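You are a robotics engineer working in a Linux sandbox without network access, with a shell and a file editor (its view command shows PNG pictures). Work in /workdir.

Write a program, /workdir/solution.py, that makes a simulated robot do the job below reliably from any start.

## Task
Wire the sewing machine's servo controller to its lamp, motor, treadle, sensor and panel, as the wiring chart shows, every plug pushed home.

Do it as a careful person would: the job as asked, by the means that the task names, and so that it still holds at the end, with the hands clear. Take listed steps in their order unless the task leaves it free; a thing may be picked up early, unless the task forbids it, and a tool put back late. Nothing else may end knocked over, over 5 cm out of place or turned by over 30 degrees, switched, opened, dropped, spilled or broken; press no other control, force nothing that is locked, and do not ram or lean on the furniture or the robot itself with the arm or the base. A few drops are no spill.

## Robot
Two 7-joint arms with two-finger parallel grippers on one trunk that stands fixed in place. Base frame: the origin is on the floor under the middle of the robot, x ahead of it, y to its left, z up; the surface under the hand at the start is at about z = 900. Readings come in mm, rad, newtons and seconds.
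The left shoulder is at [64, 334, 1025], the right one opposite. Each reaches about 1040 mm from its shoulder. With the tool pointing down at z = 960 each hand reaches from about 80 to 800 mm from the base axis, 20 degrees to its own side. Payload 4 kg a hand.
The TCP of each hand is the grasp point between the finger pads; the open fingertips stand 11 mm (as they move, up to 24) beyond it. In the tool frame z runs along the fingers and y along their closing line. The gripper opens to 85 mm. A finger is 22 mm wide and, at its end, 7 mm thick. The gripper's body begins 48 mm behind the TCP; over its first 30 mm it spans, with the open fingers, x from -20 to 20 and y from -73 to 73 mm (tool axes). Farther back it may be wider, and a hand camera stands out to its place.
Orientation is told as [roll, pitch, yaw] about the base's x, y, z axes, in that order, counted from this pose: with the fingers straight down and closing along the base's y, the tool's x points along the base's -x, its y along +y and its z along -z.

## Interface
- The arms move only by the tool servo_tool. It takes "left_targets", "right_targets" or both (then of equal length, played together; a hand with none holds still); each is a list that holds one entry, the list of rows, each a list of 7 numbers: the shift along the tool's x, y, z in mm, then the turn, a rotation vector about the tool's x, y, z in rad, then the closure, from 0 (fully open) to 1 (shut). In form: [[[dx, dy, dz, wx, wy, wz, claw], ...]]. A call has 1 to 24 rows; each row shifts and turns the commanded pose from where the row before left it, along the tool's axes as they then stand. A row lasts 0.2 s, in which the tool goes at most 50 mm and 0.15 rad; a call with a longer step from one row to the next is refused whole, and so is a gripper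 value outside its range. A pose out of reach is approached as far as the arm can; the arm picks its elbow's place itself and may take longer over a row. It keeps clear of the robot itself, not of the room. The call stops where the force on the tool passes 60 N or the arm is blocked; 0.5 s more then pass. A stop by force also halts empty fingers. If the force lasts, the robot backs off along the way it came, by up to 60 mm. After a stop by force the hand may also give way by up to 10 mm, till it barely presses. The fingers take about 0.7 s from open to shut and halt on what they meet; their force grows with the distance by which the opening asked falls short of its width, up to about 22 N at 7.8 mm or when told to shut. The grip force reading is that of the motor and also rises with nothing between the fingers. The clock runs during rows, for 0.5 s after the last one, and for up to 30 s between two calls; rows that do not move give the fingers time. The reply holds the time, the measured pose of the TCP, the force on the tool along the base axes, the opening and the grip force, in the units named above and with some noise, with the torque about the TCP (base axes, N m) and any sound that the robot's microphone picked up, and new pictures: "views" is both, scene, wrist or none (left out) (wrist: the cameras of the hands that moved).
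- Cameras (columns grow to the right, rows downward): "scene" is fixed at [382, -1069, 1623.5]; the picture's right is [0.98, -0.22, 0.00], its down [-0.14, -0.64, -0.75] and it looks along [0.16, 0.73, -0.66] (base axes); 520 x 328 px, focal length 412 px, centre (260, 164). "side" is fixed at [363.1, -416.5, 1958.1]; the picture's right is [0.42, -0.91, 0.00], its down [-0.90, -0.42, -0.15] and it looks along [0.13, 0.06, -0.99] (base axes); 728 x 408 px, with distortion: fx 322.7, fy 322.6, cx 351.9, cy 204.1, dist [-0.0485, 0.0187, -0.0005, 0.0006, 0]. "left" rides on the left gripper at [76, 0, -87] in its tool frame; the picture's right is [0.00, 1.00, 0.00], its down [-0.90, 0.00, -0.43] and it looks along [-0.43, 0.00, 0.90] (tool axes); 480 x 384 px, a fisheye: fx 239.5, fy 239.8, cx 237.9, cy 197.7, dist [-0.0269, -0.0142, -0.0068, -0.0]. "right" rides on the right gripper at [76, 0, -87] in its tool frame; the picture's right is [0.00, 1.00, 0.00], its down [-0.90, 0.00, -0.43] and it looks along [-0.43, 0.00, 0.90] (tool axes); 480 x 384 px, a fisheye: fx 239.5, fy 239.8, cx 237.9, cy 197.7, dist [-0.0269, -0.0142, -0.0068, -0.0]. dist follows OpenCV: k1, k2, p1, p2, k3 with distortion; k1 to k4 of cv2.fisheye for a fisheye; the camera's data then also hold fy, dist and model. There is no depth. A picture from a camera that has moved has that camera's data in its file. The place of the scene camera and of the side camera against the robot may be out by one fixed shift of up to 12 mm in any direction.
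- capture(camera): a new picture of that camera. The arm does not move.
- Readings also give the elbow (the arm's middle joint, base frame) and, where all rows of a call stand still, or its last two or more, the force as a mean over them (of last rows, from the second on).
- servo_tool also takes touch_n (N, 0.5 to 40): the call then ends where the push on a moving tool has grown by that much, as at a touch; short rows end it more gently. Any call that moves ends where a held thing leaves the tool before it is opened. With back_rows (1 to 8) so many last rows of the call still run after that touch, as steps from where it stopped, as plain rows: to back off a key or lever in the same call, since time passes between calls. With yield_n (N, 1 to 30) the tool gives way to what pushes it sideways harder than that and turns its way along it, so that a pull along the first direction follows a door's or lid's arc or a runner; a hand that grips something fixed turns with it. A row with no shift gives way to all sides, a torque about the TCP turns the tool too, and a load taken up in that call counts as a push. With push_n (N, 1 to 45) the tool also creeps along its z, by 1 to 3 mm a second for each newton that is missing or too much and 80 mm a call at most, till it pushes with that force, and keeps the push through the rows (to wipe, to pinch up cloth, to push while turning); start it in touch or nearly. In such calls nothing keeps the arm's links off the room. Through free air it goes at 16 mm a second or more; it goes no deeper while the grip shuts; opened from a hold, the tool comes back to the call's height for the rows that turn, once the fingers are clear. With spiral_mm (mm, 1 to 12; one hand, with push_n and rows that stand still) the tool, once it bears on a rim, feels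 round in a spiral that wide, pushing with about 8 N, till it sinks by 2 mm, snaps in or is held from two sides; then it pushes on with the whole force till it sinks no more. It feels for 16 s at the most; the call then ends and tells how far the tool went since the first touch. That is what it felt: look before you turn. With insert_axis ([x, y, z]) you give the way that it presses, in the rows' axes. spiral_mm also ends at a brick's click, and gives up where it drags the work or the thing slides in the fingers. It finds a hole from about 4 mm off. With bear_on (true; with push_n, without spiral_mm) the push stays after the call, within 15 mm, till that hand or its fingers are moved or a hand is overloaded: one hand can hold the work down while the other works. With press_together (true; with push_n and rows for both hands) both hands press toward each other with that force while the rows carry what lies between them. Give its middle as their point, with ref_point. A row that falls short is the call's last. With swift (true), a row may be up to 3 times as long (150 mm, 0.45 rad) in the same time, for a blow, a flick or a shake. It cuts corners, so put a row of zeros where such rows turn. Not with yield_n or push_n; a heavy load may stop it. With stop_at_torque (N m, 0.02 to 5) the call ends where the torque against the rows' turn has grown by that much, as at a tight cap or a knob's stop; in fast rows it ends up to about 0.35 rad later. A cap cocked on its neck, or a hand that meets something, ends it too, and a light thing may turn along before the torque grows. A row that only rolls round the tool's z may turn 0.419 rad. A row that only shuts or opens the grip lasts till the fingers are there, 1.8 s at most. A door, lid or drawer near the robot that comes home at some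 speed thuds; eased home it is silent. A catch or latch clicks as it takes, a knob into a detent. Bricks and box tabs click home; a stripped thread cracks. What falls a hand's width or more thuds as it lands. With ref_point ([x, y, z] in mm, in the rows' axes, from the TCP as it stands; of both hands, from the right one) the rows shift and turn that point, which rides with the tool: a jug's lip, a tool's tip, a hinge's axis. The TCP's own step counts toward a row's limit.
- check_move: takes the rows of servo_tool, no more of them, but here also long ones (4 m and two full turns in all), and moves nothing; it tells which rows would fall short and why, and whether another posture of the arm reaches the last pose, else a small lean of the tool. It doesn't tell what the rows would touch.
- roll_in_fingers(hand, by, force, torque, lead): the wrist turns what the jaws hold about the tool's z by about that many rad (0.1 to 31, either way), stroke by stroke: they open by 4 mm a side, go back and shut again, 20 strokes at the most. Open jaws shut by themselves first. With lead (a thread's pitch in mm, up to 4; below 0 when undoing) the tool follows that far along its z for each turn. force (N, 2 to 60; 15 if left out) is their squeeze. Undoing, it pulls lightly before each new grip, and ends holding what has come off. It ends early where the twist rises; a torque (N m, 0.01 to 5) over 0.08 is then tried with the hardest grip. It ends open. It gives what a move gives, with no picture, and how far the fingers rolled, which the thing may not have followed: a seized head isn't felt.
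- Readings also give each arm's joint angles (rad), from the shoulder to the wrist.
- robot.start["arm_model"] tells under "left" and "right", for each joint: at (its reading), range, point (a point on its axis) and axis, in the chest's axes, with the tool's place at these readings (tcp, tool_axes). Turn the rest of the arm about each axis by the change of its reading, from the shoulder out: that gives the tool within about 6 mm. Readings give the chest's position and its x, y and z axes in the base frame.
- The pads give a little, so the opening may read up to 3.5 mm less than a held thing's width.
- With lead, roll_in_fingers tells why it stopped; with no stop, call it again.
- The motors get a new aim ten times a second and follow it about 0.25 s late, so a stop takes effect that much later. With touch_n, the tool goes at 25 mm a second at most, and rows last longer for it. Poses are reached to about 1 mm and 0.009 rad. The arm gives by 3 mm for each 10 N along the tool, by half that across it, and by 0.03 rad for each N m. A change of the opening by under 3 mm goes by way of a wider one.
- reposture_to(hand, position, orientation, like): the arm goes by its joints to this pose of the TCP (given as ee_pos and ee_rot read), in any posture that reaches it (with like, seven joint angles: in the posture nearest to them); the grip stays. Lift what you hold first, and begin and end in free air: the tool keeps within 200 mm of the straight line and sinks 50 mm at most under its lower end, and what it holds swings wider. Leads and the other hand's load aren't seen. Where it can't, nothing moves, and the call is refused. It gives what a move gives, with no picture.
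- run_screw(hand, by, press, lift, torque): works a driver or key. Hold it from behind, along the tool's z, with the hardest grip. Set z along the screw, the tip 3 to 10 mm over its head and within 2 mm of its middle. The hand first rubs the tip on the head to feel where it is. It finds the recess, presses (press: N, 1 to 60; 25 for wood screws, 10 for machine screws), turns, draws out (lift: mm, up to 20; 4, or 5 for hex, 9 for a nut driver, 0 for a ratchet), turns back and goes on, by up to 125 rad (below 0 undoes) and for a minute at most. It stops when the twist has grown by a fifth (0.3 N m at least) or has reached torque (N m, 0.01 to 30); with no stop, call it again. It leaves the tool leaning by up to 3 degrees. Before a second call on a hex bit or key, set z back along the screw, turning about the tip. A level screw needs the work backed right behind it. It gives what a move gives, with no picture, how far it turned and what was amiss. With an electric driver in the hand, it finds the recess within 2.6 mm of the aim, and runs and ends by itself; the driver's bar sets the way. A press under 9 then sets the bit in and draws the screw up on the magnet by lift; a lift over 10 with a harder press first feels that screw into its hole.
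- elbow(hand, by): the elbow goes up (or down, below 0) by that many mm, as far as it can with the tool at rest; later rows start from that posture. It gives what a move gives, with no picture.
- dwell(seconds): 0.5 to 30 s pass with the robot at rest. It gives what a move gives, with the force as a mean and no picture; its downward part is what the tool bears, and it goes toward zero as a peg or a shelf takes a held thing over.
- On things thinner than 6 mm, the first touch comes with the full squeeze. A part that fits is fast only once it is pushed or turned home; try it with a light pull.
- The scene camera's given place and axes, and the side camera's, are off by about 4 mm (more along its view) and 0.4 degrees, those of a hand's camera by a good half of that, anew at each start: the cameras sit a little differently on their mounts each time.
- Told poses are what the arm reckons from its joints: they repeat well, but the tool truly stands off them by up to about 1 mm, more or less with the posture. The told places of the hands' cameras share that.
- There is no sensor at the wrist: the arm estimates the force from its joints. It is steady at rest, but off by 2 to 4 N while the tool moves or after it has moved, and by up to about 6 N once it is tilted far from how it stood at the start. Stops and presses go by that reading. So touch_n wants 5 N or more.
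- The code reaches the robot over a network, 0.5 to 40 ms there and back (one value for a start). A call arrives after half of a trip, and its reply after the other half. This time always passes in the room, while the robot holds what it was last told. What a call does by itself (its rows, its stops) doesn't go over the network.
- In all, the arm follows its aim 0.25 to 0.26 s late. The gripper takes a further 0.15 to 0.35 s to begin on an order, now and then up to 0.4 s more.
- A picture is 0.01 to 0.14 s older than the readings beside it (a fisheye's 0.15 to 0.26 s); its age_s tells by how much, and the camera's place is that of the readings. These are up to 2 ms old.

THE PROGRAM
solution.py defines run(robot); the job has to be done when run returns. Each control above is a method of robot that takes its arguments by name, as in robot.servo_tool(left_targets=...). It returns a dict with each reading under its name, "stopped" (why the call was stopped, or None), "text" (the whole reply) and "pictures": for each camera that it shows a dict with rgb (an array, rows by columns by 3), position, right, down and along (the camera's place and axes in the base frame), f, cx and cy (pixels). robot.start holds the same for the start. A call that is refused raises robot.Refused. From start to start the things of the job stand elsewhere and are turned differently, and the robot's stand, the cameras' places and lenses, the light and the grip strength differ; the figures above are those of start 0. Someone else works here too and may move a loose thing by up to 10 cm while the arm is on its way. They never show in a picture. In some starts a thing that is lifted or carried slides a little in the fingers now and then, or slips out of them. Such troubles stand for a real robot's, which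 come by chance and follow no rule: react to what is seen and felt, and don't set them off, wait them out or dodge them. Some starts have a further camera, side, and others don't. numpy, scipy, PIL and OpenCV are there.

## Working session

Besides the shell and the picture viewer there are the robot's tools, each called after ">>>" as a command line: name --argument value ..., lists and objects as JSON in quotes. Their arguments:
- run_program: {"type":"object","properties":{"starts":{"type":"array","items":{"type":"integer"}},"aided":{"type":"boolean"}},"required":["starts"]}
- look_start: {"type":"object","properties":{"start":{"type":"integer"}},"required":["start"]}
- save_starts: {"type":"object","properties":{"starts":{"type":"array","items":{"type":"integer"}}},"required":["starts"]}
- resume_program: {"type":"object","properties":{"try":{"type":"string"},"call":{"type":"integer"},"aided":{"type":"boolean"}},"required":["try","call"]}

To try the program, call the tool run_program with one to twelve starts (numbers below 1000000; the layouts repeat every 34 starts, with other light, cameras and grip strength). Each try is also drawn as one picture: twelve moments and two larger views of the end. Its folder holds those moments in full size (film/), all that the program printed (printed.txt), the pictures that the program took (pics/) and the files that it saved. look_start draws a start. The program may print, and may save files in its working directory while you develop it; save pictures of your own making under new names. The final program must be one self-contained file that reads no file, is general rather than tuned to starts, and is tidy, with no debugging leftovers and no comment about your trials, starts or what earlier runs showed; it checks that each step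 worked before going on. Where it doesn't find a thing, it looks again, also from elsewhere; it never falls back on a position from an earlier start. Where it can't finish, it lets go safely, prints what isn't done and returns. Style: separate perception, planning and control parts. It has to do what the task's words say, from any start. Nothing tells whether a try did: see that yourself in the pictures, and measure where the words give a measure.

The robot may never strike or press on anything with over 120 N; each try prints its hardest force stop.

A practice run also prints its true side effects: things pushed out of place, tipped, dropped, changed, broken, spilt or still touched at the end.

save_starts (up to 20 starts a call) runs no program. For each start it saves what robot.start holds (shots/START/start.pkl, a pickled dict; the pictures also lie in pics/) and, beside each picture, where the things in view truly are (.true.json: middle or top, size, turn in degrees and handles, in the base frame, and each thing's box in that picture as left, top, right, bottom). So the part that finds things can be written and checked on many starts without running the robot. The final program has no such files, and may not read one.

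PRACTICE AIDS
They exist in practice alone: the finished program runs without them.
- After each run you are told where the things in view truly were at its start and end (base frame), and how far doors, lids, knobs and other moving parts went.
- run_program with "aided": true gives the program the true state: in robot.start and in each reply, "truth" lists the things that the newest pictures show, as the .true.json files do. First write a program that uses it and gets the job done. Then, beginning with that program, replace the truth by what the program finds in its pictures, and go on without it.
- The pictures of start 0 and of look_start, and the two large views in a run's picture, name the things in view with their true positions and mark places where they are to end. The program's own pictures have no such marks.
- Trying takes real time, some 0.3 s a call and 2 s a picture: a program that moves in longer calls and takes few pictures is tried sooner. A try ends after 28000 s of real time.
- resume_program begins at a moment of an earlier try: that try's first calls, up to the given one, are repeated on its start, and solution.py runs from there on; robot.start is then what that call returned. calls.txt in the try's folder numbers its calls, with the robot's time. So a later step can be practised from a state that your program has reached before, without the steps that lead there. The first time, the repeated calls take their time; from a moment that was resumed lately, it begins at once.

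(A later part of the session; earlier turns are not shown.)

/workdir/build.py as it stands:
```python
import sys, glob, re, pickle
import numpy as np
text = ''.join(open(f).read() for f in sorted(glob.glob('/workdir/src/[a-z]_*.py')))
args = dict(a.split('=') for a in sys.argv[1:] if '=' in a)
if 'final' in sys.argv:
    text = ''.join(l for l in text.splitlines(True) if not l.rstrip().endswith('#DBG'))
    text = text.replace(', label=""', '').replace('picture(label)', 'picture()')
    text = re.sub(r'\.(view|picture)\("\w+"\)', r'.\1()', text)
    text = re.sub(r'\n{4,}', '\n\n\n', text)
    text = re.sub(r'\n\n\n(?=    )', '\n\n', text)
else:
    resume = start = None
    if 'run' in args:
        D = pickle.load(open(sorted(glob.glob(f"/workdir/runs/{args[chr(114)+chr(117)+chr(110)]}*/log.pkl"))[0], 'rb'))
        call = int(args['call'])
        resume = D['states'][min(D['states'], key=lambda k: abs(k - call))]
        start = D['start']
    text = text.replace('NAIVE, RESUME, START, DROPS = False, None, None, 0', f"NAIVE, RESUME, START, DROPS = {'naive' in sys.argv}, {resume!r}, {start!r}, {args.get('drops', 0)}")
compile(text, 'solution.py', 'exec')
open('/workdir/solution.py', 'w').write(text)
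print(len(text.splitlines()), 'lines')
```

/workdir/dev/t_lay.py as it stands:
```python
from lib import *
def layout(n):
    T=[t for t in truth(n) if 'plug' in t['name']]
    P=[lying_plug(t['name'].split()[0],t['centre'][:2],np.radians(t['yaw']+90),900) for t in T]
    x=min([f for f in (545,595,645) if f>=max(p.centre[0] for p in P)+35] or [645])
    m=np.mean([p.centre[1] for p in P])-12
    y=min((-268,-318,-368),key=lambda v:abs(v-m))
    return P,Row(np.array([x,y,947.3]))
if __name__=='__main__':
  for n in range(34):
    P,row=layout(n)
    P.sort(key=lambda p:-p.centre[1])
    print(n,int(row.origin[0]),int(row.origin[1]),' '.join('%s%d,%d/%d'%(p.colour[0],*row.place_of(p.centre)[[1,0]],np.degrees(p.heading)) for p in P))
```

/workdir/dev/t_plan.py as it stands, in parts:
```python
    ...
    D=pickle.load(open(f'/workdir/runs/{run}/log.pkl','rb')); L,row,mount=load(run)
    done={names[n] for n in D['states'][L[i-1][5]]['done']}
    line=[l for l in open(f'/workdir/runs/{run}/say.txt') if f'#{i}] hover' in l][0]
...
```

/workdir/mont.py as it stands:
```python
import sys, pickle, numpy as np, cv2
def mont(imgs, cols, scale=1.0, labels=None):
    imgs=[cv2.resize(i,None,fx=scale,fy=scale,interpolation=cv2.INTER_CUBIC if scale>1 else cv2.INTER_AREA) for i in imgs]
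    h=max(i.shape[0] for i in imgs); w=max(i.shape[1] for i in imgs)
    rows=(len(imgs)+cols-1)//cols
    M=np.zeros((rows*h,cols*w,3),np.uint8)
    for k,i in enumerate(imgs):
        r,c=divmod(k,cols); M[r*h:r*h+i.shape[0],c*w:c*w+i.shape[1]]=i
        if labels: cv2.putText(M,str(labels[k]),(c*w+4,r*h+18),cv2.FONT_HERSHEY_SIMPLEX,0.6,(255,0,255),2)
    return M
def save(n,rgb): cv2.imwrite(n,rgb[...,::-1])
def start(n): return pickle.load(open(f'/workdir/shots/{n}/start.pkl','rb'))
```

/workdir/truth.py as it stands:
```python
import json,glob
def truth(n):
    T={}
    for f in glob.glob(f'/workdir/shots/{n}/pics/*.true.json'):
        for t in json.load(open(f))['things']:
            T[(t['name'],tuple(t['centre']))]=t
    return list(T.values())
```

```bash
cd /workdir && cat src/d_control.py
```

```text
# ======================================================================================
# Control
# ======================================================================================

FULL_OPENING = 85.2
NO_MOVE = np.zeros(3)
# A posture of the right arm in which its wrist has room to turn both ways.
WORK_POINTS = np.array([[420.0, -320.0, 1180.0], [470.0, -400.0, 1200.0], [390.0, -480.0, 1190.0]])
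WORK_POSTURE = [-1.73, 0.3, -2.11, 1.69, -2.74, -1.29, -0.41]
ELBOW_SWING = 0.7
GENTLE = 8.0                # the push at which a move among the leads stops
ARM_STIFFNESS = 2.3         # N for each mm, toward the fronts
AIM_OFFSETS = [(0.0, 0.0), (0.0, 1.5), (0.0, -1.5), (1.3, 0.0), (-1.3, 0.0)]
MAX_SETBACKS = 30
LOG, SAID, STATES = [], [], {}  #DBG
NAIVE, RESUME, START, DROPS = False, None, None, 0  #DBG


class Trouble(Exception):
    """A step that did not work."""


class OutOfReach(Trouble):
    """The arm's posture keeps it from a pose."""


class Arm:
    """One arm, moved by its grip point."""

    def __init__(self, robot, side):
        self.robot, self.side = robot, side
        self.opening = FULL_OPENING
        self.grip_offset = np.array([0.0, 0.0, GRIP_DEPTH])
        self.heard_pop = False
        model = robot.start["arm_model"][side]
        self.shoulder = np.add(model["point"][1], robot.start["chest position"])
        self.wrist_depth = np.linalg.norm(np.subtract(model["tcp"], model["point"][5]))
        self.note(robot.start)

    def note(self, reply):
        def reading(name):
            return np.array(reply[f"{self.side}_{name}"], float)

        self.axes = Rotation.from_euler("xyz", reading("ee_rot")).as_matrix() @ POINTING_DOWN
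        self.point = reading("ee_pos") + self.axes @ self.grip_offset
        self.force = reading("force")
        self.width = float(reading("gripper_width"))
        self.elbow = reading("elbow")
        self.text = reply.get("text", "")
        self.stopped = reply.get("stopped")
        self.heard_pop |= "pop" in self.text
        self.calls = getattr(self, "calls", -1) + 1  #DBG
        say.clock = reply["clock"]  #DBG
        for line in self.text.split("\n") if self.calls else []:  #DBG
            if not line.startswith(("clock", "left", "right", "chest", "pictures", "truth", "stopped")) and "snap" not in line: say("   >>", line[:200])  #DBG
        if self.stopped: say("   STOP c%d" % (self.calls + 1), self.stopped[:110], self.point, self.force, self.width)  #DBG

    def order(self, control, **arguments):
        try:
            self.note(control(**arguments))
        except self.robot.Refused as refusal:
            raise OutOfReach(f"the {self.side} arm refused a move: {refusal}") from refusal

    def shift(self, shift=NO_MOVE, rotation=NO_MOVE, step=40.0, rest=0, **options):
        """Shifts the grip point in a straight line and turns the hand about it."""
        count = max(1, math.ceil(max(np.linalg.norm(shift) / step, np.linalg.norm(rotation) / 0.14)))
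        closure = 1.0 - self.opening / FULL_OPENING
        rows, axes = [], self.axes
        for _ in range(count):
            turned = turn(rotation / count) @ axes
            stride = shift / count - (turned - axes) @ self.grip_offset
            rows.append([*(stride @ axes), *(rotation / count @ axes), closure])
            axes = turned
        rows = np.array(rows + [[0.0] * 6 + [closure]] * rest).tolist()
        for first in range(0, len(rows), 24):
            self.order(self.robot.servo_tool, **{f"{self.side}_targets": [rows[first:first + 24]]}, **options)
            if self.stopped:
                break

    def go(self, point, axes=None, **options):
        axes = self.axes if axes is None else axes
        self.shift(point - self.point, turn_between(self.axes, axes), **options)
        if self.stopped:
            raise Trouble(f"the {self.side} arm: {self.stopped}")

    def go_gently(self, point, axes=None):
        self.go(point, axes, step=5.0, touch_n=GENTLE)

    def is_at(self, point, axes, within):
        return (np.linalg.norm(point - self.point) < within
                and np.linalg.norm(turn_between(self.axes, axes)) < 0.02 * within)

    def settle(self, point, axes, within=0.6):
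        """Goes there and corrects what the arm falls short by."""
        for _ in range(4):
            if self.is_at(point, axes, within):
                return
            self.go(point, axes, step=15.0, rest=1)
        if not self.is_at(point, axes, 4.0):
            raise OutOfReach(f"the {self.side} arm does not reach {point.round()}")

    def travel(self, point, axes, **options):
        """Goes there in short legs, between which the elbow is kept swung outward."""
        start, start_axes = self.point, self.axes
        rotation = turn_between(start_axes, axes)
        bearings = [math.atan2(y, x) for x, y, _ in np.array([start, point]) - self.shoulder]
        legs = math.ceil(max(np.linalg.norm(point - start) / 130.0, np.linalg.norm(rotation) / 0.7,
                             np.ptp(bearings) / 0.22, 1))
        for share in np.arange(1, legs + 1) / legs:
            self.tend_elbow()
            self.go(start + share * (point - start), turn(share * rotation) @ start_axes,
                    rest=int(share == 1), **options)
        self.settle(point, axes, within=4.0)

    def tend_elbow(self):
        reach = unit(self.point - (GRIP_DEPTH + self.wrist_depth) * self.axes[:, 2] - self.shoulder)
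        top = unit(UP - reach * reach[2])
        up, out = np.array([top, np.cross(reach, top)]) @ (self.elbow - self.shoulder)
        swing = math.atan2(out, up)
        if abs(swing - ELBOW_SWING) > 0.25 and swing > 0.0:
            rise = (math.hypot(up, out) * math.cos(ELBOW_SWING) - up) * top[2]
            self.order(self.robot.elbow, hand=self.side, by=float(rise))
        if swing <= 0.15: say("SWING", swing)  #DBG

    def take_work_posture(self):
        """Where the arm finds no way into that posture, it tries from other places."""
        for start in (self.point, *WORK_POINTS[::-1]):
            self.go(start)
            for end in WORK_POINTS:
                with contextlib.suppress(OutOfReach):
                    return self.order(self.robot.reposture_to, hand=self.side, position=end.tolist(),
                                      orientation=[0.0, -LEAN, 0.0], like=WORK_POSTURE)
                say("REFUSED posture", start, end)  #DBG

    def set_opening(self, opening):
        self.opening = opening
        self.shift(rest=3)

    def picture(self, label=""):
        reply = self.robot.capture(camera=self.side)
        self.calls += 1  #DBG
        LOG.append((label, reply["pictures"][self.side], self.point, self.axes, reply.get("truth"), self.calls + 1))  #DBG
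        return reply["pictures"][self.side]

    def own(self, plug):
        """A plug's pose in the hand's axes; placed() is the inverse."""
        return Plug(plug.colour, (plug.centre - self.point) @ self.axes, self.axes.T @ plug.axes)

    def placed(self, held):
        return Plug(held.colour, self.point + self.axes @ held.centre, self.axes @ held.axes)

    def recentre(self, plug):
        """Moves the grip point toward where the camera sees the middle between the pads."""
        aside = 0.7 * self.own(plug).centre[1]
        self.grip_offset[1] += aside
        self.point = self.point + aside * self.axes[:, 1]


def say(*what):  #DBG
    SAID.append("[%5.0f #%d] " % (getattr(say, "clock", 0), len(LOG)) + " ".join(map(str, what)))  #DBG


class Wirer:
    """The steps of the job, and what is known of the bench."""

    def __init__(self, robot):
        self.robot = robot
        self.arm = Arm(robot, "right")
        self.mount = np.zeros(6)
        self.row = None
        self.wiring = {}
        self.done = set()
        self.loose = []
        self.failures = {socket: 0 for socket in SOCKETS}
        self.held = None        # the plug between the fingers, in the hand's axes
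        self.aside = None       # the hand's pose for putting it down if it cannot be plugged in

    def at_height(self, point, height):
        return np.array([point[0], point[1], self.row.table_z + height])

    def go_over(self, before, left, height, heading=0.0, lean=LEAN):
        self.arm.travel(self.at_height(self.row.point(before, left), height),
                        hand_axes(self.row.yaw + heading, lean))

    def look_down(self, before, left):
        """Brings the camera nearly over this place."""
        self.go_over(max(before - 40, 28.0), left, TRAVEL_HEIGHT + 10 * (before < 40), lean=LEAN / 2)

    def things(self):
        return fixed_things(self.row, self.done)

    def wanted(self):
        """The colours of the sockets that are still empty."""
        return [colour for socket, colour in self.wiring.items() if socket not in self.done]

    # ------------------------------------------------------------ looking

    def view(self, label=""):
        if self.row: STATES[self.arm.calls + 1] = self.state()  #DBG
        return View(self.arm.picture(label), self.mount)

    def state(self):  #DBG
        return dict(row=(self.row.origin.tolist(), float(self.row.yaw)), mount=self.mount.tolist(), done=[s.name for s in self.done], offset=self.arm.grip_offset.tolist())  #DBG

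    def find_devices(self):
        for x, y in ((420, -320), (400, -270), (400, -370), (470, -300), (350, -340)):
            self.arm.travel(np.array([x, y, 1130.0]), hand_axes(0.0))
            self.row = find_row(self.view("row"))
            if self.row:
                return
        raise Trouble("the controller was not found")

    def read_wiring(self):
        for before, left, height, lean in ((170, -20, 260, 0.9), (200, -60, 280, 1.0), (130, -40, 250, 0.8)):
            self.go_over(before, left, height, lean=lean)
            colours = read_chart(self.view("chart"), self.row)
            if colours:
                self.wiring = wiring_from(colours)
                return
        raise Trouble("the chart could not be read")

    def survey(self):
        """Goes along the fronts to measure the sockets, the camera's mount and the plugs."""
        places = [(150, 220, 175), (70, 255, 92), (75, 170, 92, -0.6), (65, 60, 92), (150, 0, 175),
                  (75, -100, 92, 0.6), (65, -210, 92), (65, -300, 92), (150, -220, 175)]
        pictures = []
        for aside in (20, -20, 0):
            for place in places:
                self.go_over(*place)
                pictures.append(self.arm.picture("survey"))
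            self.row, self.mount, seen = calibrate(pictures, self.row)
            say("seen", len(seen))  #DBG
            places = [(55, socket.left + aside, 85) for socket in SOCKETS if socket not in seen]
            if not places:
                break
        if len(seen) < 7:
            raise Trouble("the sockets were not found")
        for picture in pictures[:9:4]:
            self.remember(View(picture, self.mount))

    def remember(self, view):
        """Brings the list of loose plugs up to date, and returns those in the view."""
        found = find_lying_plugs(view, self.row, set(self.wanted()))
        found.sort(key=lambda plug: -plug.support)
        old = sorted(self.loose, key=lambda plug: bool(view.shows(view.project(plug.centre), 0.1)))
        self.loose = []
        for plug in found + old:
            twins = [other for other in self.loose if other.colour == plug.colour]
            if (len(twins) < self.wanted().count(plug.colour)
                    and all(np.linalg.norm(twin.centre - plug.centre) > 17 for twin in twins)):
                self.loose.append(plug)
        return found

    def forget(self, colour):
        self.loose = [plug for plug in self.loose if plug.colour != colour]

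    def look_round(self, first_left):
        """Looks over the table, from more places while a loose plug is missing; closely if all are."""
        lefts = sorted((220, 0, -220), key=lambda left: abs(left - first_left))
        for left in [np.clip(first_left, -260, 220)] + lefts:
            self.go_over(150, left, 175)
            self.remember(self.view("round"))
            if len(self.loose) == len(self.wanted()):
                return
        for before, left in itertools.product((30, 190), range(300, -401, -100)):
            if not self.loose:
                self.look_down(before, left)
                self.remember(self.view("search"))

    def look_closely(self, plug):
        """Looks at a lying plug from above on both sides and from behind; returns it and the views."""
        views, sightings = [], []
        side = math.copysign(48.0, (self.arm.point - plug.centre) @ self.row.axes[:, 1])
        for aside in (side, -side, 0.0):
            before, left, _ = self.row.place_of(plug.centre)
            if aside:
                self.look_down(before, left + aside)
            else:
                heading = np.clip(plug.heading, -0.8, 0.8)
                self.go_over(max(before + 32 * math.cos(heading), 50.0), left - 32 * math.sin(heading),
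                             CARRY_HEIGHT + 12, heading)
            views.append(self.view("side" if aside else "hover"))
            found = [other for other in self.remember(views[-1]) if other.colour == plug.colour]
            if found:
                nearest = min(found, key=lambda other: np.linalg.norm(other.centre - plug.centre))
                if np.linalg.norm(nearest.centre - plug.centre) < 40:
                    plug = nearest
                    sightings.append(plug)
        plug = locate_plug(views, sightings or [plug], self.row.table_z)
        say("hover", self.row.place_of(plug.centre), np.degrees(Rotation.from_matrix(plug.axes).as_euler("xyz")), round(plug.support, 2), [round(s.support, 2) for s in sightings])  #DBG
        if not sightings or plug.support < 0.3:
            raise Trouble(f"the {plug.colour} plug is not where it was")
        return plug, views

    # ------------------------------------------------------------ taking and putting down

    def grip(self, plug, grasp):
        """Comes down along the fingers, follows the grasp's path and shuts them."""
        arm = self.arm
        entry, *rest = grasp.path
        down = grasp.axes[:, 2]
        arm.opening = 0.0 if grasp.sweeps else grasp.hold.opening
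        arm.go(entry + down * (self.row.table_z + CARRY_HEIGHT + 8 - entry[2]) / down[2], grasp.axes,
               step=20, rest=3 * grasp.sweeps)
        arm.go(entry - 16 * down, grasp.axes, step=12)
        arm.go_gently(entry, grasp.axes)
        for point in rest:
            if not arm.is_at(point, grasp.axes, 1.0):
                arm.go_gently(point, grasp.axes)
            if not arm.opening:
                arm.set_opening(grasp.hold.opening)
        if rest: self.view("down")  #DBG
        arm.set_opening(0.0)
        say("shut", arm.width, arm.force, arm.point - grasp.path[-1])  #DBG
        if arm.width < 1.5:
            raise Trouble(f"the fingers missed the {plug.colour} plug")
        self.held = arm.own(plug)

    def lift(self, exit_points, socket):
        """Draws the gripped plug out, raises it and checks that nothing else came with it."""
        arm, plug = self.arm, self.held
        if not 17.0 < arm.width < 20.5:
            raise Trouble(f"the fingers did not shut on the {plug.colour} plug's sides alone")
        self.held = squared(self.held)
        for point in exit_points:
            arm.go_gently(point)
        arm.go_gently(self.at_height(arm.point, CARRY_HEIGHT))
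        view = self.view("lifted")
        self.check_grip(view, socket)
        if is_cable_caught(view, arm.placed(self.held)):
            raise Trouble(f"another cable is caught on the {plug.colour} plug")
        if is_cable_caught.share: say("caught", is_cable_caught.share)  #DBG

    def check_grip(self, view, socket):
        """Measures anew how the plug sits in the fingers."""
        arm = self.arm
        guess = arm.placed(self.held)
        plug = fit_held_plug(view, guess)
        say("grip", self.arm.width, (plug.centre - guess.centre) @ guess.axes, np.degrees(turn_between(guess.axes, plug.axes) @ guess.axes), round(plug.support, 2))  #DBG
        if arm.width < 14.0 or plug.support < 0.4:
            raise Trouble(f"the {plug.colour} plug has slipped")
        if plug.support > 0.85:
            arm.recentre(plug)
        self.held = arm.own(plug)
        if not can_push_home(self.held, self.row.seated(socket), self.things()):
            raise Trouble(f"the {plug.colour} plug has slid in the fingers")

    def put_down(self):
        """Carries the held plug to its free spot, or drags it there if it has not been lifted."""
        arm, row = self.arm, self.row
        point, axes = self.aside
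        before, left, above = row.place_of(arm.point)
        if arm.point[2] > row.table_z + SWEEP_HEIGHT + 5:
            arm.go(row.point(max(before, TRAVEL_BEFORE - 15), left, above), step=5)
            arm.go_gently(self.at_height(arm.point, CARRY_HEIGHT))
            arm.travel(self.at_height(point, CARRY_HEIGHT), axes, touch_n=GENTLE)
        arm.go_gently(point, axes)

    def let_go(self):
        """Puts down what the hand holds, opens it and raises it."""
        arm = self.arm
        if self.held and arm.width > 1.5:
            try:
                self.put_down()
            except Trouble as trouble:
                print(trouble)
                say("TROUBLE in put_down", trouble)  #DBG
            self.view("put")  #DBG
        self.held = None
        if arm.width < NARROW_OPENING or not arm.opening:
            arm.set_opening(max(NARROW_OPENING, arm.width + 6))
        rise = max(0.0, self.row.table_z + TRAVEL_HEIGHT - arm.point[2])
        arm.shift(rise / arm.axes[2, 2] * arm.axes[:, 2], step=12)

    # ------------------------------------------------------------ plugging in

    def carry_to(self, socket):
        arm, row = self.arm, self.row
        axes = pose_for(self.held, NO_MOVE, row.axes)[1]
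        before, left, _ = row.place_of(arm.point)
        if before < TRAVEL_BEFORE - 10:
            arm.go_gently(self.at_height(row.point(TRAVEL_BEFORE, left), CARRY_HEIGHT))
        if DROPS and LUCK.random() < DROPS:  #DBG
            share = LUCK.random(); arm.travel(arm.point + share * (self.at_height(row.point(TRAVEL_BEFORE, socket.left), CARRY_HEIGHT) - arm.point), axes, touch_n=GENTLE)  #DBG
            arm.set_opening(NARROW_OPENING); self.held = None; raise Trouble("practice: let go in the air")  #DBG
        arm.travel(self.at_height(row.point(TRAVEL_BEFORE, socket.left), CARRY_HEIGHT), axes, touch_n=GENTLE)

    def line_up(self, socket):
        """Holds the plug before the socket; returns the socket's mouth as the same picture shows it."""
        arm, row, connector = self.arm, self.row, socket.connector
        centre = row.point(BODY[0] + connector.length + STANDOFF, socket.left)
        arm.go(*pose_for(self.held, centre, row.axes), step=8, rest=1)
        view = self.view("standoff")
        self.check_grip(view, socket)
        mouth = find_socket(view, row, socket, 2.5,
                            (min(9.0, connector.width / 2 + 4), connector.height / 2 + 2.5))
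        say("socket", None if mouth is None else mouth - row.mouth(socket), round(find_socket.score, 2))  #DBG
        return row.mouth(socket) if mouth is None else mouth

    def push_home(self, mouth, length):
        """Pushes the held plug in until it snaps and bears; tells whether it did."""
        arm, inward = self.arm, self.row.axes[:, 0]
        arm.settle(*pose_for(self.held, mouth - (BODY[0] + length + 3.0) * inward, self.row.axes))
        say("ready", arm.placed(self.held).point(BODY[0] + length) - mouth)  #DBG
        unloaded = arm.force
        snapped = False
        trace = []  #DBG
        for stride in [7.5, length - 3.0] + [2.5] * 7:
            felt = arm.force - unloaded
            sideways = felt - inward * (felt @ inward)
            arm.shift(stride * inward + 0.1 * sideways * (np.linalg.norm(sideways) > 3), step=2.5)
            snapped |= "snap" in arm.text
            push = (unloaded - arm.force) @ inward
            gap = (mouth - arm.placed(self.held).point(BODY[0])) @ inward
            trace.append("%.1f/%.0f%s" % (gap, push, "*" * ("snap" in arm.text)))  #DBG
            if arm.stopped or push > (15 if snapped else 9 if gap > length - 1.5 else 26):
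                break
        say("push", " ".join(trace), arm.force - unloaded, arm.placed(self.held).point(BODY[0]) - mouth, "" if snapped else "NOSNAP")  #DBG
        arm.shift(-push / ARM_STIFFNESS * inward, step=4)
        return snapped

    def plug_in(self, socket):
        arm, row = self.arm, self.row
        for left, up in AIM_OFFSETS:
            mouth = self.line_up(socket) + row.axes @ [0.0, left, up]
            if self.push_home(mouth, socket.connector.length):
                break
            arm.shift(-(socket.connector.length + 5) * row.axes[:, 0], step=4)
        else:
            raise Trouble(f"the {self.held.colour} plug does not go into {socket.name}")
        self.held = None
        self.done.add(socket)
        self.let_go()

    def wire(self, plug, socket):
        """Plugs it in, or, where it cannot be taken as it lies, drags it into the open."""
        say("JOB", plug.colour, socket.name, self.row.place_of(plug.centre)[:2], round(math.degrees(plug.heading)))  #DBG
        row = self.row
        plug, views = self.look_closely(plug)
        tail = trace_tail(views, plug, row.table_z)
        cables = find_cables(views, plug, tail, row.table_z)
        others = [other for other in self.loose if np.linalg.norm(other.centre - plug.centre) > 17]
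        things = np.vstack([self.things(), body_points(others)])
        grasp = plan_grasp(plug, tail, cables, things, row.table_z, self.failures[socket])
        if not grasp:
            raise Trouble(f"there is no room for the hand at the {plug.colour} plug")
        self.aside = plan_aside(views, plug, grasp, self.things(), row)
        g = grasp; say("TUG" if g.hold.is_tug else "grasp", len(cables), "entry", (g.path[0] - plug.centre) @ plug.axes, "grip", (g.path[-1] - plug.centre) @ plug.axes, "skew", round(wrapped(g.hold.heading - plug.heading), 1), "sweeps" * g.sweeps, "exit", [round(np.linalg.norm(p - g.path[-1])) for p in plan_exit(plug, grasp, cables, self.done, row)], "merit", round(g.merit, 1))  #DBG
        self.grip(plug, grasp)
        if grasp.hold.is_tug:
            raise Trouble(f"the {plug.colour} plug has to be dragged into the open")
        self.lift(plan_exit(plug, grasp, cables, self.done, row), socket)
        self.carry_to(socket)
        self.plug_in(socket)

    def push_in_again(self, plug, socket):
        """Takes a plug that has come partly out of its socket and plugs it in anew."""
        self.go_over(50, socket.left, TRAVEL_HEIGHT)
        axes = hand_axes(self.row.yaw)
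        self.aside = self.at_height(self.row.point(110, socket.left), HIGH_GRIP_HEIGHT), axes
        hold = Hold(plug.point(GRIP_ALONG), self.row.yaw, NARROW_OPENING, 0.0, False)
        self.grip(plug, Grasp(hold, axes, [hold.point]))
        self.held = squared(self.held)
        self.plug_in(socket)

    def inspect(self):
        """Looks at the seated plugs and strikes off those that are not home; tells whether all were."""
        self.arm.heard_pop = False
        all_home = True
        for left in (245, 67, -45, -215, -320):
            sockets = [socket for socket in self.done if abs(socket.left - left) <= 55]
            if not sockets:
                continue
            self.look_down(BODY[0], left)
            view = self.view("inspect")
            for socket in sockets:
                home = self.row.seated(socket, self.wiring[socket])
                plug = fit_seated_plug(view, home)
                say("seat", socket.name, (plug.centre - home.centre) @ home.axes, np.degrees(turn_between(home.axes, plug.axes)), round(plug.support, 2))  #DBG
                is_there = plug.support > 0.4 and is_solid(view, plug)
                if not is_there or np.linalg.norm(plug.point(-15) - home.point(-15)) > 4.5:
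                    say("UNSEATED", socket.name)  #DBG
                    all_home = False
                    self.done.remove(socket)
                    if is_there:
                        self.push_in_again(plug, socket)
        return all_home

    # ------------------------------------------------------------ the whole job

    def reluctance(self, plug, socket):
        if NAIVE: return 10 * ["red", "yellow", "green", "orange", "blue"].index(plug.colour)  #DBG
        return 0.3 * self.failures[socket] + np.linalg.norm(plug.centre - self.arm.point) / 3000

    def get_ready(self):
        if RESUME:  #DBG
            self.row = Row(np.array(RESUME["row"][0]), RESUME["row"][1]); self.mount = np.array(RESUME["mount"]); self.arm.grip_offset = np.array(RESUME["offset"])  #DBG
            self.done = {s for s in SOCKETS if s.name in RESUME["done"]}; self.wiring = wiring_from(["yellow", "red", "green", "orange", "blue"])  #DBG
            self.arm.opening = self.arm.width; return self.let_go()  #DBG
        Arm(self.robot, "left").go(np.array([360.0, 330.0, 1210.0]), hand_axes(0.5, 0.0))
        self.arm.take_work_posture()
        self.find_devices()
        self.read_wiring()
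        self.survey()

    def recover(self, trouble):
        self.let_go()
        if isinstance(trouble, OutOfReach):
            self.arm.shift((WORK_POINTS[0, 2] - self.arm.point[2]) * UP)
            self.arm.go(WORK_POINTS[0], hand_axes(0.0))
            self.arm.take_work_posture()

    def work(self):
        """Wires one plug after the other until an inspection finds them all home."""
        last_left, setbacks = -220.0, 0
        while setbacks < MAX_SETBACKS:
            socket = None
            try:
                if self.arm.heard_pop or not self.wanted():
                    if not self.inspect():
                        raise Trouble("a plug had come out")
                    if not self.wanted():
                        return
                self.look_round(last_left)
                job = next_job(self.loose, self.wiring, self.done, self.row, self.reluctance)
                if not job:
                    setbacks += MAX_SETBACKS // 4
                    raise Trouble("no loose plug is in sight")
                plug, socket = job
                last_left = (self.row.place_of(plug.centre)[1] + socket.left) / 2
                self.wire(plug, socket)
            except Trouble as trouble:
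                say("TROUBLE", trouble)  #DBG
                setbacks += 1
                if socket:
                    self.failures[socket] += 1
                self.recover(trouble)
            if socket:
                self.forget(self.wiring[socket])

    def stand_clear(self):
        self.let_go()
        self.go_over(170, -60, 240)


def run(robot):
    np.set_printoptions(precision=1, suppress=True, linewidth=200)  #DBG
    if "arm_model" not in robot.start: robot.start.update(START)  #DBG
    global LUCK; LUCK = np.random.default_rng(int(robot.start["pictures"]["scene"]["rgb"].sum()) if "scene" in robot.start.get("pictures", {}) else 0)  #DBG
    wirer = Wirer(robot)
    try:
        wirer.get_ready()
        wirer.work()
        wirer.stand_clear()
    except Trouble as trouble:
        print(f"Stopped: {trouble}")
        if wirer.row:
            with contextlib.suppress(Trouble):
                wirer.let_go()
    finally:  #DBG
        pickle.dump(dict(log=LOG, states=STATES, row=wirer.row and (wirer.row.origin, wirer.row.yaw), mount=wirer.mount, start={k: robot.start[k] for k in ("arm_model", "chest position")}), open("log.pkl", "wb"))  #DBG
        open("say.txt", "w").write("\n".join(SAID) + "\n")  #DBG
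    empty = [socket.name for socket in SOCKETS if socket not in wirer.done]
    print(f"Not wired: {', '.join(empty)}." if empty else "All plugs are home.")
```

```bash
cd /workdir && export PYTHONPATH=/workdir/dev:$PYTHONPATH && cat dev/lib.py && python - <<'E'
import re
s=open('dev/t_plan.py').read()
s=s.replace("D['states'][L[i-1][5]]","D['states'][min(D['states'],key=lambda k:abs(k-L[i-1][5]))]")
open('dev/t_plan.py','w').write(s)
E
python dev/t_plan.py
```

```text
import sys
sys.path.insert(0,'/workdir')
from mont import *
from truth import *
import glob
exec(''.join(open(f).read() for f in sorted(glob.glob('/workdir/src/[a-c]*.py'))))
say=print
np.set_printoptions(precision=2,suppress=True,linewidth=200)
def draw_plug(V,plugs,scale=6,half=45):
    c=V.project(plugs[0].centre).round().astype(int)
    M=np.array([[-scale,0,scale*(c[0]+half)],[0,-scale,scale*(c[1]+half)]],float)
    im=cv2.warpAffine(V.picture['rgb'],M,(2*half*scale,)*2,flags=cv2.INTER_CUBIC)
    for p,col in zip(plugs,[(255,255,255),(255,0,255),(0,255,255)]):
        P,_,_=outline(V,p)
        for u in V.project(p.centre+P@p.axes.T): cv2.circle(im,tuple((M@np.r_[u,1]).round().astype(int).tolist()),1,col,-1)
    return im
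def load(run):
    D=pickle.load(open(sorted(glob.glob(f'/workdir/runs/{run}*/log.pkl'))[0],'rb'))
    return D['log'],Row(*D['row']),D['mount']
def draw_cloud(plug,cables,table_z,extra=(),scale=3):
    im=np.full((200*scale,140*scale,3),40,np.uint8)
    A=heading_axes(plug.heading)
    def px(p):
        l=(p-plug.centre)@A; return (int((70-l[1])*scale),int((75-l[0])*scale))
    for p in cables[np.argsort(cables[:,2])]:
        h=p[2]-table_z; c=(110,110,110) if h<=11 else tuple(int(v) for v in cv2.applyColorMap(np.uint8([[min(255,(h-11)*5.5)]]),cv2.COLORMAP_JET)[0,0,::-1])
        cv2.circle(im,px(p),2,c,-1)
    cv2.rectangle(im,px(plug.centre+A@[15,9.5,0]),px(plug.centre+A@[-15,-9.5,0]),(255,255,255),1); cv2.line(im,px(plug.point(-15)),px(plug.point(-29)),(255,255,255),3)
    for p in extra: cv2.circle(im,px(p),3,(255,0,255),-1)
    return im
0 gD g3 oD o4 bD b5 y1 r2 rD yD | 2 gD g3 o4 oD bD b5 y1 r2 rD yD | 4 gD g3 o4 oD bD b5 y1 r2 rD yD | 6 gD g3 o4 oD bD b5 y1 r2 rD yD | 8 g3 o4 oD gD bD b5 y1 r2 yD rD | 10 gD oD bD b5 g3 o4 y1 r2 rD yD | 12 gD g3 o4 oD bD b5 y1 yD r2 rD | 14 gD g3 o4 oD bD b5 y1 r2 rD yD | 16 gD g3 o4 oD bD b5 y1 r2 rD yD | 18 gD g3 o4 oD bD b5 y1 yD r2 rD | 20 gD g3 oD o4 bD b5 y1 yD r2 rD | 22 gD g3 o4 oD bD b5 y1 r2 rD yD | 24 g3 gD o4 oD bD b5 yD y1 r2 rD | 26 gD g3 o4 oD bD b5 y1 r2 rD yD | 28 gD g3 oD o4 bD b5 y1 r2 rD yD | 30 gD oD bD b5 g3 o4 y1 r2 rD yD | 32 gD g3 oD o4 bD b5 y1 r2 rD yD | 
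012_start22 43 tug [-42.01 -19.68  15.02] [-41.     0.29   0.9 ] -0.0 True -4.2 [-51.68  18.81   2.8 ] 0.3
012_start33 59 tug [-56.62 -17.35  13.78] [-52.85   2.3    0.58] -0.2 True -4.5 [-55.    0.    2.8] 0.3
012_start33 49 body [-3.   -0.01  0.79] [-3.   -0.01  0.79] 0.0 False 6.0 [-55.    0.    2.8] 0.2
012_start13 76 body [-8.  -0.2 16. ] [-8.   -0.04  3.5 ] 0.0 True 2.5 [-51.68 -18.81  -0.21] 0.4
012_start13 89 tug [-94.01   8.94  10.84] [-87.88 -10.13   0.61] 0.3 True -5.4 [-51.68  18.81   2.8 ] 0.2
012_start13 106 tug [-100.87    3.88    0.82] [-100.87    3.88    0.82] -0.1 False -2.9 [-51.68  18.81   2.8 ] 0.2
012_start33 160 body [3.01 0.02 3.77] [-2.99  0.02  3.8 ] 0.0 False 4.4 [-27.5  -47.63   0.  ] 0.3
012_start33 14 body [-26.98  -0.01   3.73] [-2.98 -0.01  3.6 ] 0.0 False 4.0 [-27.5  -47.63   0.  ] 0.2
```

View /workdir/v/a.png

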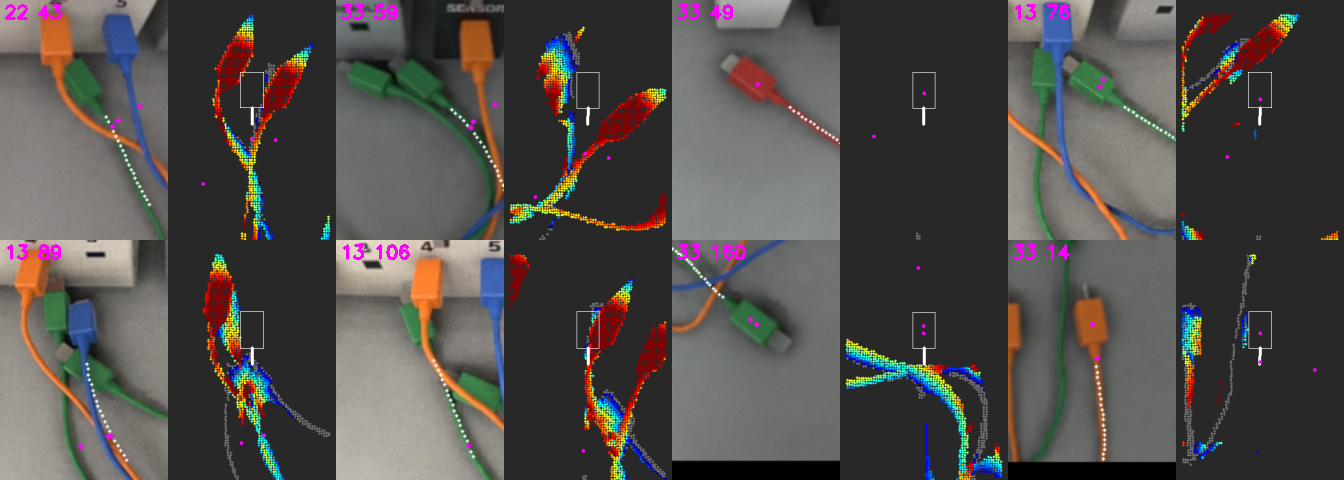

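```bash
cd /workdir && python build.py && (python -m pyflakes solution.py 2>&1 || true) | head; cp -r src src_v3; nproc; cat dev/log.sh
```

```text
1449 lines
python3.13: No module named pyflakes
2
#!/bin/bash
# usage: log.sh RUN PATTERN
grep -E "${2:-JOB|TROUBLE|STOP|>>|TUG|NOSNAP|SWING|caught|grasp|UNSEAT}" /workdir/runs/$1/say.txt | sed -E 's/\(right hand\): the force on the tool changed by as much as was asked[^[]*/touch /; s/ +/ /g; s/\[ /[/g; s/the right arm: //; s/ retreat 0//' | cut -c1-150
```

>>> run_program --starts '[7,13,33,22,12,14,16,25]'

```text
start 7: the program ran to its end; ended at 486 s after 377 calls; force stops 0; side effects: none; picture: runs/013_start7/film.png
truly, at the start (base frame, mm): yellow lead middle [438.0, -121.0, 903.0]; yellow plug middle [562.0, -138.0, 908.0], turned -112.0 degrees; yellow plug middle [539.0, -194.0, 908.0], turned -112.0 degrees; red lead middle [433.0, 37.0, 903.0]; red plug middle [551.0, 77.0, 908.0], turned -85.0 degrees; red plug middle [556.0, 17.0, 908.0], turned -85.0 degrees; green lead middle [477.0, -371.0, 903.0]; green plug middle [601.0, -338.0, 908.0], turned -92.0 degrees; green plug middle [598.0, -398.0, 908.0], turned -92.0 degrees; orange lead middle [442.0, -555.0, 903.0]; orange plug middle [532.0, -466.0, 908.0], turned -59.0 degrees; orange plug middle [563.0, -518.0, 908.0], turned -59.0 degrees; blue lead middle [398.0, -258.0, 903.0]; blue plug middle [522.0, -265.0, 908.0], turned -107.0 degrees; blue plug middle [504.0, -322.0, 908.0], turned -107.0 degrees; cone of thread middle [100.0, -620.0, 908.0], turned -90.0 degrees
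truly, at the end (base frame, mm): yellow lead middle [521.0, -77.0, 925.0]; yellow plug middle [627.0, 32.0, 948.0], turned -88.0 degrees; yellow plug middle [628.0, -178.0, 948.0], turned -90.0 degrees; red lead middle [513.0, -150.0, 925.0]; red plug middle [627.0, -77.0, 949.0], turned -90.0 degrees; red plug middle [627.0, -222.0, 948.0], turned -90.0 degrees; green lead middle [516.0, -357.0, 924.0]; green plug middle [629.0, -267.0, 948.0], turned -91.0 degrees; green plug middle [629.0, -443.0, 948.0], turned -91.0 degrees; orange lead middle [520.0, -420.0, 925.0]; orange plug middle [630.0, -313.0, 948.0], turned -89.0 degrees; orange plug middle [630.0, -523.0, 948.0], turned -90.0 degrees; blue lead middle [527.0, -480.0, 927.0]; blue plug middle [627.0, -358.0, 948.0], turned -90.0 degrees; blue plug middle [627.0, -608.0, 948.0], turned -90.0 degrees
All plugs are home.

start 13: the program ran to its end; ended at 475 s after 371 calls; force stops 0; side effects: none; picture: runs/013_start13/film.png
truly, at the start (base frame, mm): yellow lead middle [432.0, -241.0, 903.0]; yellow plug middle [513.0, -146.0, 908.0], turned -54.0 degrees; yellow plug middle [548.0, -195.0, 908.0], turned -54.0 degrees; red lead middle [432.0, 21.0, 903.0]; red plug middle [557.0, 15.0, 908.0], turned -107.0 degrees; red plug middle [539.0, -43.0, 908.0], turned -107.0 degrees; green lead middle [437.0, -481.0, 909.0]; green plug middle [557.0, -451.0, 908.0], turned -89.0 degrees; green plug middle [559.0, -511.0, 908.0], turned -89.0 degrees; orange lead middle [322.0, -468.0, 903.0]; orange plug middle [446.0, -444.0, 908.0], turned -93.0 degrees; orange plug middle [443.0, -504.0, 908.0], turned -93.0 degrees; blue lead middle [438.0, -437.0, 903.0]; blue plug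 middle [530.0, -352.0, 908.0], turned -61.0 degrees; blue plug middle [559.0, -404.0, 908.0], turned -61.0 degrees; cone of thread middle [100.0, -670.0, 908.0], turned -90.0 degrees
truly, at the end (base frame, mm): yellow lead middle [520.0, -123.0, 925.0]; yellow plug middle [628.0, -18.0, 948.0], turned -89.0 degrees; yellow plug middle [628.0, -228.0, 948.0], turned -90.0 degrees; red lead middle [513.0, -200.0, 925.0]; red plug middle [627.0, -127.0, 948.0], turned -90.0 degrees; red plug middle [627.0, -272.0, 948.0], turned -90.0 degrees; green lead middle [533.0, -446.0, 928.0]; green plug middle [629.0, -318.0, 948.0], turned -89.0 degrees; green plug middle [629.0, -493.0, 948.0], turned -89.0 degrees; orange lead middle [521.0, -467.0, 922.0]; orange plug middle [630.0, -363.0, 948.0], turned -90.0 degrees; orange plug middle [630.0, -573.0, 948.0], turned -90.0 degrees; blue lead middle [535.0, -515.0, 931.0]; blue plug middle [627.0, -408.0, 949.0], turned -90.0 degrees; blue plug middle [627.0, -657.0, 948.0], turned -92.0 degrees
All plugs are home.

start 33: the program ran to its end; ended at 480 s after 368 calls; force stops 0; side effects: none; picture: runs/013_start33/film.png
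truly, at the start (base frame, mm): yellow lead middle [395.0, -196.0, 903.0]; yellow plug middle [500.0, -129.0, 908.0], turned -72.0 degrees; yellow plug middle [519.0, -186.0, 908.0], turned -72.0 degrees; red lead middle [470.0, 41.0, 903.0]; red plug middle [595.0, 46.0, 908.0], turned -102.0 degrees; red plug middle [582.0, -13.0, 908.0], turned -102.0 degrees; green lead middle [440.0, -406.0, 905.0]; green plug middle [565.0, -392.0, 908.0], turned -94.0 degrees; green plug middle [558.0, -450.0, 908.0], turned -96.0 degrees; orange lead middle [346.0, -438.0, 903.0]; orange plug middle [468.0, -400.0, 908.0], turned -87.0 degrees; orange plug middle [470.0, -459.0, 908.0], turned -86.0 degrees; blue lead middle [418.0, -325.0, 905.0]; blue plug middle [525.0, -251.0, 908.0], turned -69.0 degrees; blue plug middle [534.0, -307.0, 908.0], turned -67.0 degrees; cone of thread middle [100.0, -620.0, 908.0], turned -90.0 degrees
truly, at the end (base frame, mm): yellow lead middle [520.0, -74.0, 927.0]; yellow plug middle [628.0, 32.0, 948.0], turned -90.0 degrees; yellow plug middle [628.0, -178.0, 948.0], turned -90.0 degrees; red lead middle [513.0, -149.0, 924.0]; red plug middle [627.0, -78.0, 948.0], turned -90.0 degrees; red plug middle [627.0, -222.0, 948.0], turned -91.0 degrees; green lead middle [523.0, -378.0, 926.0]; green plug middle [629.0, -268.0, 948.0], turned -89.0 degrees; green plug middle [629.0, -443.0, 948.0], turned -90.0 degrees; orange lead middle [528.0, -420.0, 926.0]; orange plug middle [630.0, -313.0, 948.0], turned -90.0 degrees; orange plug middle [630.0, -522.0, 948.0], turned -90.0 degrees; blue lead middle [528.0, -471.0, 931.0]; blue plug middle [627.0, -358.0, 949.0], turned -90.0 degrees; blue plug middle [627.0, -607.0, 948.0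], turned -91.0 degrees
All plugs are home.

start 22: the program ran to its end; ended at 576 s after 428 calls; force stops 0; side effects: none; picture: runs/013_start22/film.png
truly, at the start (base frame, mm): yellow lead middle [423.0, -99.0, 903.0]; yellow plug middle [544.0, -130.0, 908.0], turned -118.0 degrees; yellow plug middle [516.0, -183.0, 908.0], turned -118.0 degrees; red lead middle [481.0, 4.0, 903.0]; red plug middle [604.0, -11.0, 908.0], turned -111.0 degrees; red plug middle [583.0, -67.0, 908.0], turned -111.0 degrees; green lead middle [408.0, -386.0, 903.0]; green plug middle [535.0, -387.0, 908.0], turned -104.0 degrees; green plug middle [520.0, -445.0, 908.0], turned -104.0 degrees; orange lead middle [425.0, -582.0, 903.0]; orange plug middle [548.0, -549.0, 908.0], turned -89.0 degrees; orange plug middle [549.0, -609.0, 908.0], turned -89.0 degrees; blue lead middle [465.0, -226.0, 903.0]; blue plug middle [589.0, -224.0, 908.0], turned -103.0 degrees; blue plug middle [576.0, -282.0, 908.0], turned -103.0 degrees; cone of thread middle [100.0, -620.0, 908.0], turned -90.0 degrees
truly, at the end (base frame, mm): yellow lead middle [520.0, -74.0, 928.0]; yellow plug middle [628.0, 32.0, 949.0], turned -90.0 degrees; yellow plug middle [627.0, -178.0, 948.0], turned -90.0 degrees; red lead middle [513.0, -150.0, 925.0]; red plug middle [627.0, -78.0, 948.0], turned -90.0 degrees; red plug middle [627.0, -222.0, 948.0], turned -91.0 degrees; green lead middle [516.0, -348.0, 922.0]; green plug middle [629.0, -268.0, 948.0], turned -89.0 degrees; green plug middle [629.0, -442.0, 948.0], turned -92.0 degrees; orange lead middle [520.0, -419.0, 924.0]; orange plug middle [630.0, -313.0, 948.0], turned -90.0 degrees; orange plug middle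 [630.0, -522.0, 948.0], turned -90.0 degrees; blue lead middle [529.0, -485.0, 926.0]; blue plug middle [627.0, -358.0, 949.0], turned -90.0 degrees; blue plug middle [626.0, -606.0, 948.0], turned -96.0 degrees
the right arm: stopped in row 12 (right hand): the force on the tool changed by as much as was asked; the commanded pose now lies on the row's line, as far along as the tool got
the right arm: stopped in row 6 (right hand): the force on the tool changed by as much as was asked; the commanded pose now lies on the row's line, as far along as the tool got
All plugs are home.

start 12: the program ran to its end; ended at 496 s after 384 calls; force stops 0; side effects: none; picture: runs/013_start12/film.png
truly, at the start (base frame, mm): yellow lead middle [454.0, -139.0, 903.0]; yellow plug middle [576.0, -164.0, 908.0], turned -116.0 degrees; yellow plug middle [550.0, -218.0, 908.0], turned -116.0 degrees; red lead middle [443.0, 4.0, 903.0]; red plug middle [566.0, 21.0, 908.0], turned -96.0 degrees; red plug middle [560.0, -39.0, 908.0], turned -96.0 degrees; green lead middle [461.0, -478.0, 903.0]; green plug middle [566.0, -408.0, 908.0], turned -68.0 degrees; green plug middle [586.0, -463.0, 908.0], turned -76.0 degrees; orange lead middle [413.0, -572.0, 903.0]; orange plug middle [525.0, -563.0, 908.0], turned -107.0 degrees; orange plug middle [541.0, -627.0, 908.0], turned -108.0 degrees; blue lead middle [426.0, -333.0, 903.0]; blue plug middle [536.0, -274.0, 908.0], turned -76.0 degrees; blue plug middle [550.0, -332.0, 908.0], turned -76.0 degrees; cone of thread middle [100.0, -670.0, 908.0], turned -90.0 degrees
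truly, at the end (base frame, mm): yellow lead middle [521.0, -127.0, 924.0]; yellow plug middle [628.0, -18.0, 948.0], turned -89.0 degrees; yellow plug middle [628.0, -227.0, 948.0], turned -90.0 degrees; red lead middle [513.0, -200.0, 926.0]; red plug middle [627.0, -127.0, 949.0], turned -90.0 degrees; red plug middle [627.0, -272.0, 948.0], turned -90.0 degrees; green lead middle [537.0, -429.0, 929.0]; green plug middle [629.0, -318.0, 948.0], turned -89.0 degrees; green plug middle [629.0, -493.0, 948.0], turned -90.0 degrees; orange lead middle [521.0, -469.0, 924.0]; orange plug middle [630.0, -363.0, 948.0], turned -90.0 degrees; orange plug middle [630.0, -572.0, 948.0], turned -90.0 degrees; blue lead middle [528.0, -524.0, 927.0]; blue plug middle [627.0, -408.0, 949.0], turned -90.0 degrees; blue plug middle [627.0, -657.0, 948.0], turned -91.0 degrees
All plugs are home.

start 14: the program ran to its end; ended at 468 s after 369 calls; force stops 0; side effects: none; picture: runs/013_start14/film.png
truly, at the start (base frame, mm): yellow lead middle [340.0, -159.0, 905.0]; yellow plug middle [462.0, -138.0, 908.0], turned -93.0 degrees; yellow plug middle [460.0, -194.0, 908.0], turned -92.0 degrees; red lead middle [378.0, -90.0, 903.0]; red plug middle [468.0, -3.0, 908.0], turned -59.0 degrees; red plug middle [497.0, -55.0, 908.0], turned -62.0 degrees; green lead middle [327.0, -490.0, 903.0]; green plug middle [428.0, -414.0, 908.0], turned -67.0 degrees; green plug middle [451.0, -469.0, 908.0], turned -67.0 degrees; orange lead middle [325.0, -577.0, 903.0]; orange plug middle [445.0, -536.0, 908.0], turned -85.0 degrees; orange plug middle [451.0, -595.0, 908.0], turned -85.0 degrees; blue lead middle [347.0, -359.0, 903.0]; blue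 plug middle [441.0, -277.0, 908.0], turned -63.0 degrees; blue plug middle [468.0, -330.0, 908.0], turned -63.0 degrees
truly, at the end (base frame, mm): yellow lead middle [472.0, -137.0, 927.0]; yellow plug middle [578.0, -18.0, 948.0], turned -90.0 degrees; yellow plug middle [577.0, -227.0, 948.0], turned -90.0 degrees; red lead middle [466.0, -184.0, 927.0]; red plug middle [577.0, -127.0, 949.0], turned -90.0 degrees; red plug middle [577.0, -272.0, 948.0], turned -91.0 degrees; green lead middle [466.0, -407.0, 924.0]; green plug middle [579.0, -318.0, 948.0], turned -89.0 degrees; green plug middle [579.0, -493.0, 948.0], turned -90.0 degrees; orange lead middle [470.0, -466.0, 925.0]; orange plug middle [580.0, -363.0, 948.0], turned -90.0 degrees; orange plug middle [580.0, -572.0, 948.0], turned -90.0 degrees; blue lead middle [476.0, -532.0, 927.0]; blue plug middle [577.0, -408.0, 949.0], turned -90.0 degrees; blue plug middle [577.0, -657.0, 948.0], turned -91.0 degrees
All plugs are home.

start 16: the program ran to its end; ended at 480 s after 353 calls; force stops 0; side effects: none; picture: runs/013_start16/film.png
truly, at the start (base frame, mm): yellow lead middle [401.0, -186.0, 904.0]; yellow plug middle [507.0, -120.0, 908.0], turned -73.0 degrees; yellow plug middle [525.0, -178.0, 908.0], turned -74.0 degrees; red lead middle [397.0, 37.0, 903.0]; red plug middle [520.0, 59.0, 908.0], turned -94.0 degrees; red plug middle [515.0, -1.0, 908.0], turned -94.0 degrees; green lead middle [399.0, -394.0, 903.0]; green plug middle [513.0, -338.0, 908.0], turned -78.0 degrees; green plug middle [525.0, -397.0, 908.0], turned -78.0 degrees; orange lead middle [391.0, -523.0, 903.0]; orange plug middle [517.0, -529.0, 908.0], turned -107.0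 degrees; orange plug middle [500.0, -587.0, 908.0], turned -107.0 degrees; blue lead middle [430.0, -221.0, 903.0]; blue plug middle [556.0, -231.0, 908.0], turned -109.0 degrees; blue plug middle [532.0, -287.0, 908.0], turned -102.0 degrees; cone of thread middle [100.0, -620.0, 908.0], turned -90.0 degrees
truly, at the end (base frame, mm): yellow lead middle [520.0, -73.0, 925.0]; yellow plug middle [628.0, 32.0, 948.0], turned -90.0 degrees; yellow plug middle [628.0, -177.0, 948.0], turned -90.0 degrees; red lead middle [513.0, -150.0, 926.0]; red plug middle [627.0, -77.0, 949.0], turned -90.0 degrees; red plug middle [627.0, -222.0, 948.0], turned -90.0 degrees; green lead middle [516.0, -358.0, 924.0]; green plug middle [629.0, -268.0, 948.0], turned -90.0 degrees; green plug middle [629.0, -443.0, 948.0], turned -90.0 degrees; orange lead middle [520.0, -416.0, 925.0]; orange plug middle [630.0, -313.0, 948.0], turned -90.0 degrees; orange plug middle [630.0, -522.0, 948.0], turned -90.0 degrees; blue lead middle [527.0, -481.0, 927.0]; blue plug middle [627.0, -358.0, 948.0], turned -90.0 degrees; blue plug middle [627.0, -608.0, 948.0], turned -90.0 degrees
All plugs are home.

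start 25: the program ran to its end; ended at 485 s after 372 calls; force stops 0; side effects: none; picture: runs/013_start25/film.png
truly, at the start (base frame, mm): yellow lead middle [454.0, -134.0, 903.0]; yellow plug middle [569.0, -86.0, 908.0], turned -81.0 degrees; yellow plug middle [578.0, -145.0, 908.0], turned -81.0 degrees; red lead middle [465.0, -4.0, 903.0]; red plug middle [584.0, 33.0, 908.0], turned -87.0 degrees; red plug middle [588.0, -27.0, 908.0], turned -87.0 degrees; green lead middle [432.0, -459.0, 903.0]; green plug middle [540.0, -392.0, 908.0], turned -72.0 degrees; green plug middle [558.0, -449.0, 908.0], turned -72.0 degrees; orange lead middle [438.0, -521.0, 905.0]; orange plug middle [564.0, -541.0, 908.0], turned -113.0 degrees; orange plug middle [540.0, -596.0, 908.0], turned -113.0 degrees; blue lead middle [410.0, -303.0, 903.0]; blue plug middle [529.0, -268.0, 908.0], turned -87.0 degrees; blue plug middle [532.0, -328.0, 908.0], turned -87.0 degrees
truly, at the end (base frame, mm): yellow lead middle [520.0, -74.0, 927.0]; yellow plug middle [627.0, 32.0, 949.0], turned -90.0 degrees; yellow plug middle [628.0, -178.0, 948.0], turned -90.0 degrees; red lead middle [513.0, -148.0, 924.0]; red plug middle [627.0, -77.0, 948.0], turned -90.0 degrees; red plug middle [627.0, -222.0, 948.0], turned -91.0 degrees; green lead middle [516.0, -353.0, 924.0]; green plug middle [629.0, -267.0, 948.0], turned -90.0 degrees; green plug middle [629.0, -443.0, 948.0], turned -91.0 degrees; orange lead middle [520.0, -421.0, 924.0]; orange plug middle [630.0, -313.0, 948.0], turned -89.0 degrees; orange plug middle [629.0, -523.0, 948.0], turned -90.0 degrees; blue lead middle [528.0, -479.0, 927.0]; blue plug middle [627.0, -358.0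, 949.0], turned -90.0 degrees; blue plug middle [627.0, -608.0, 948.0], turned -90.0 degrees
All plugs are home.
```

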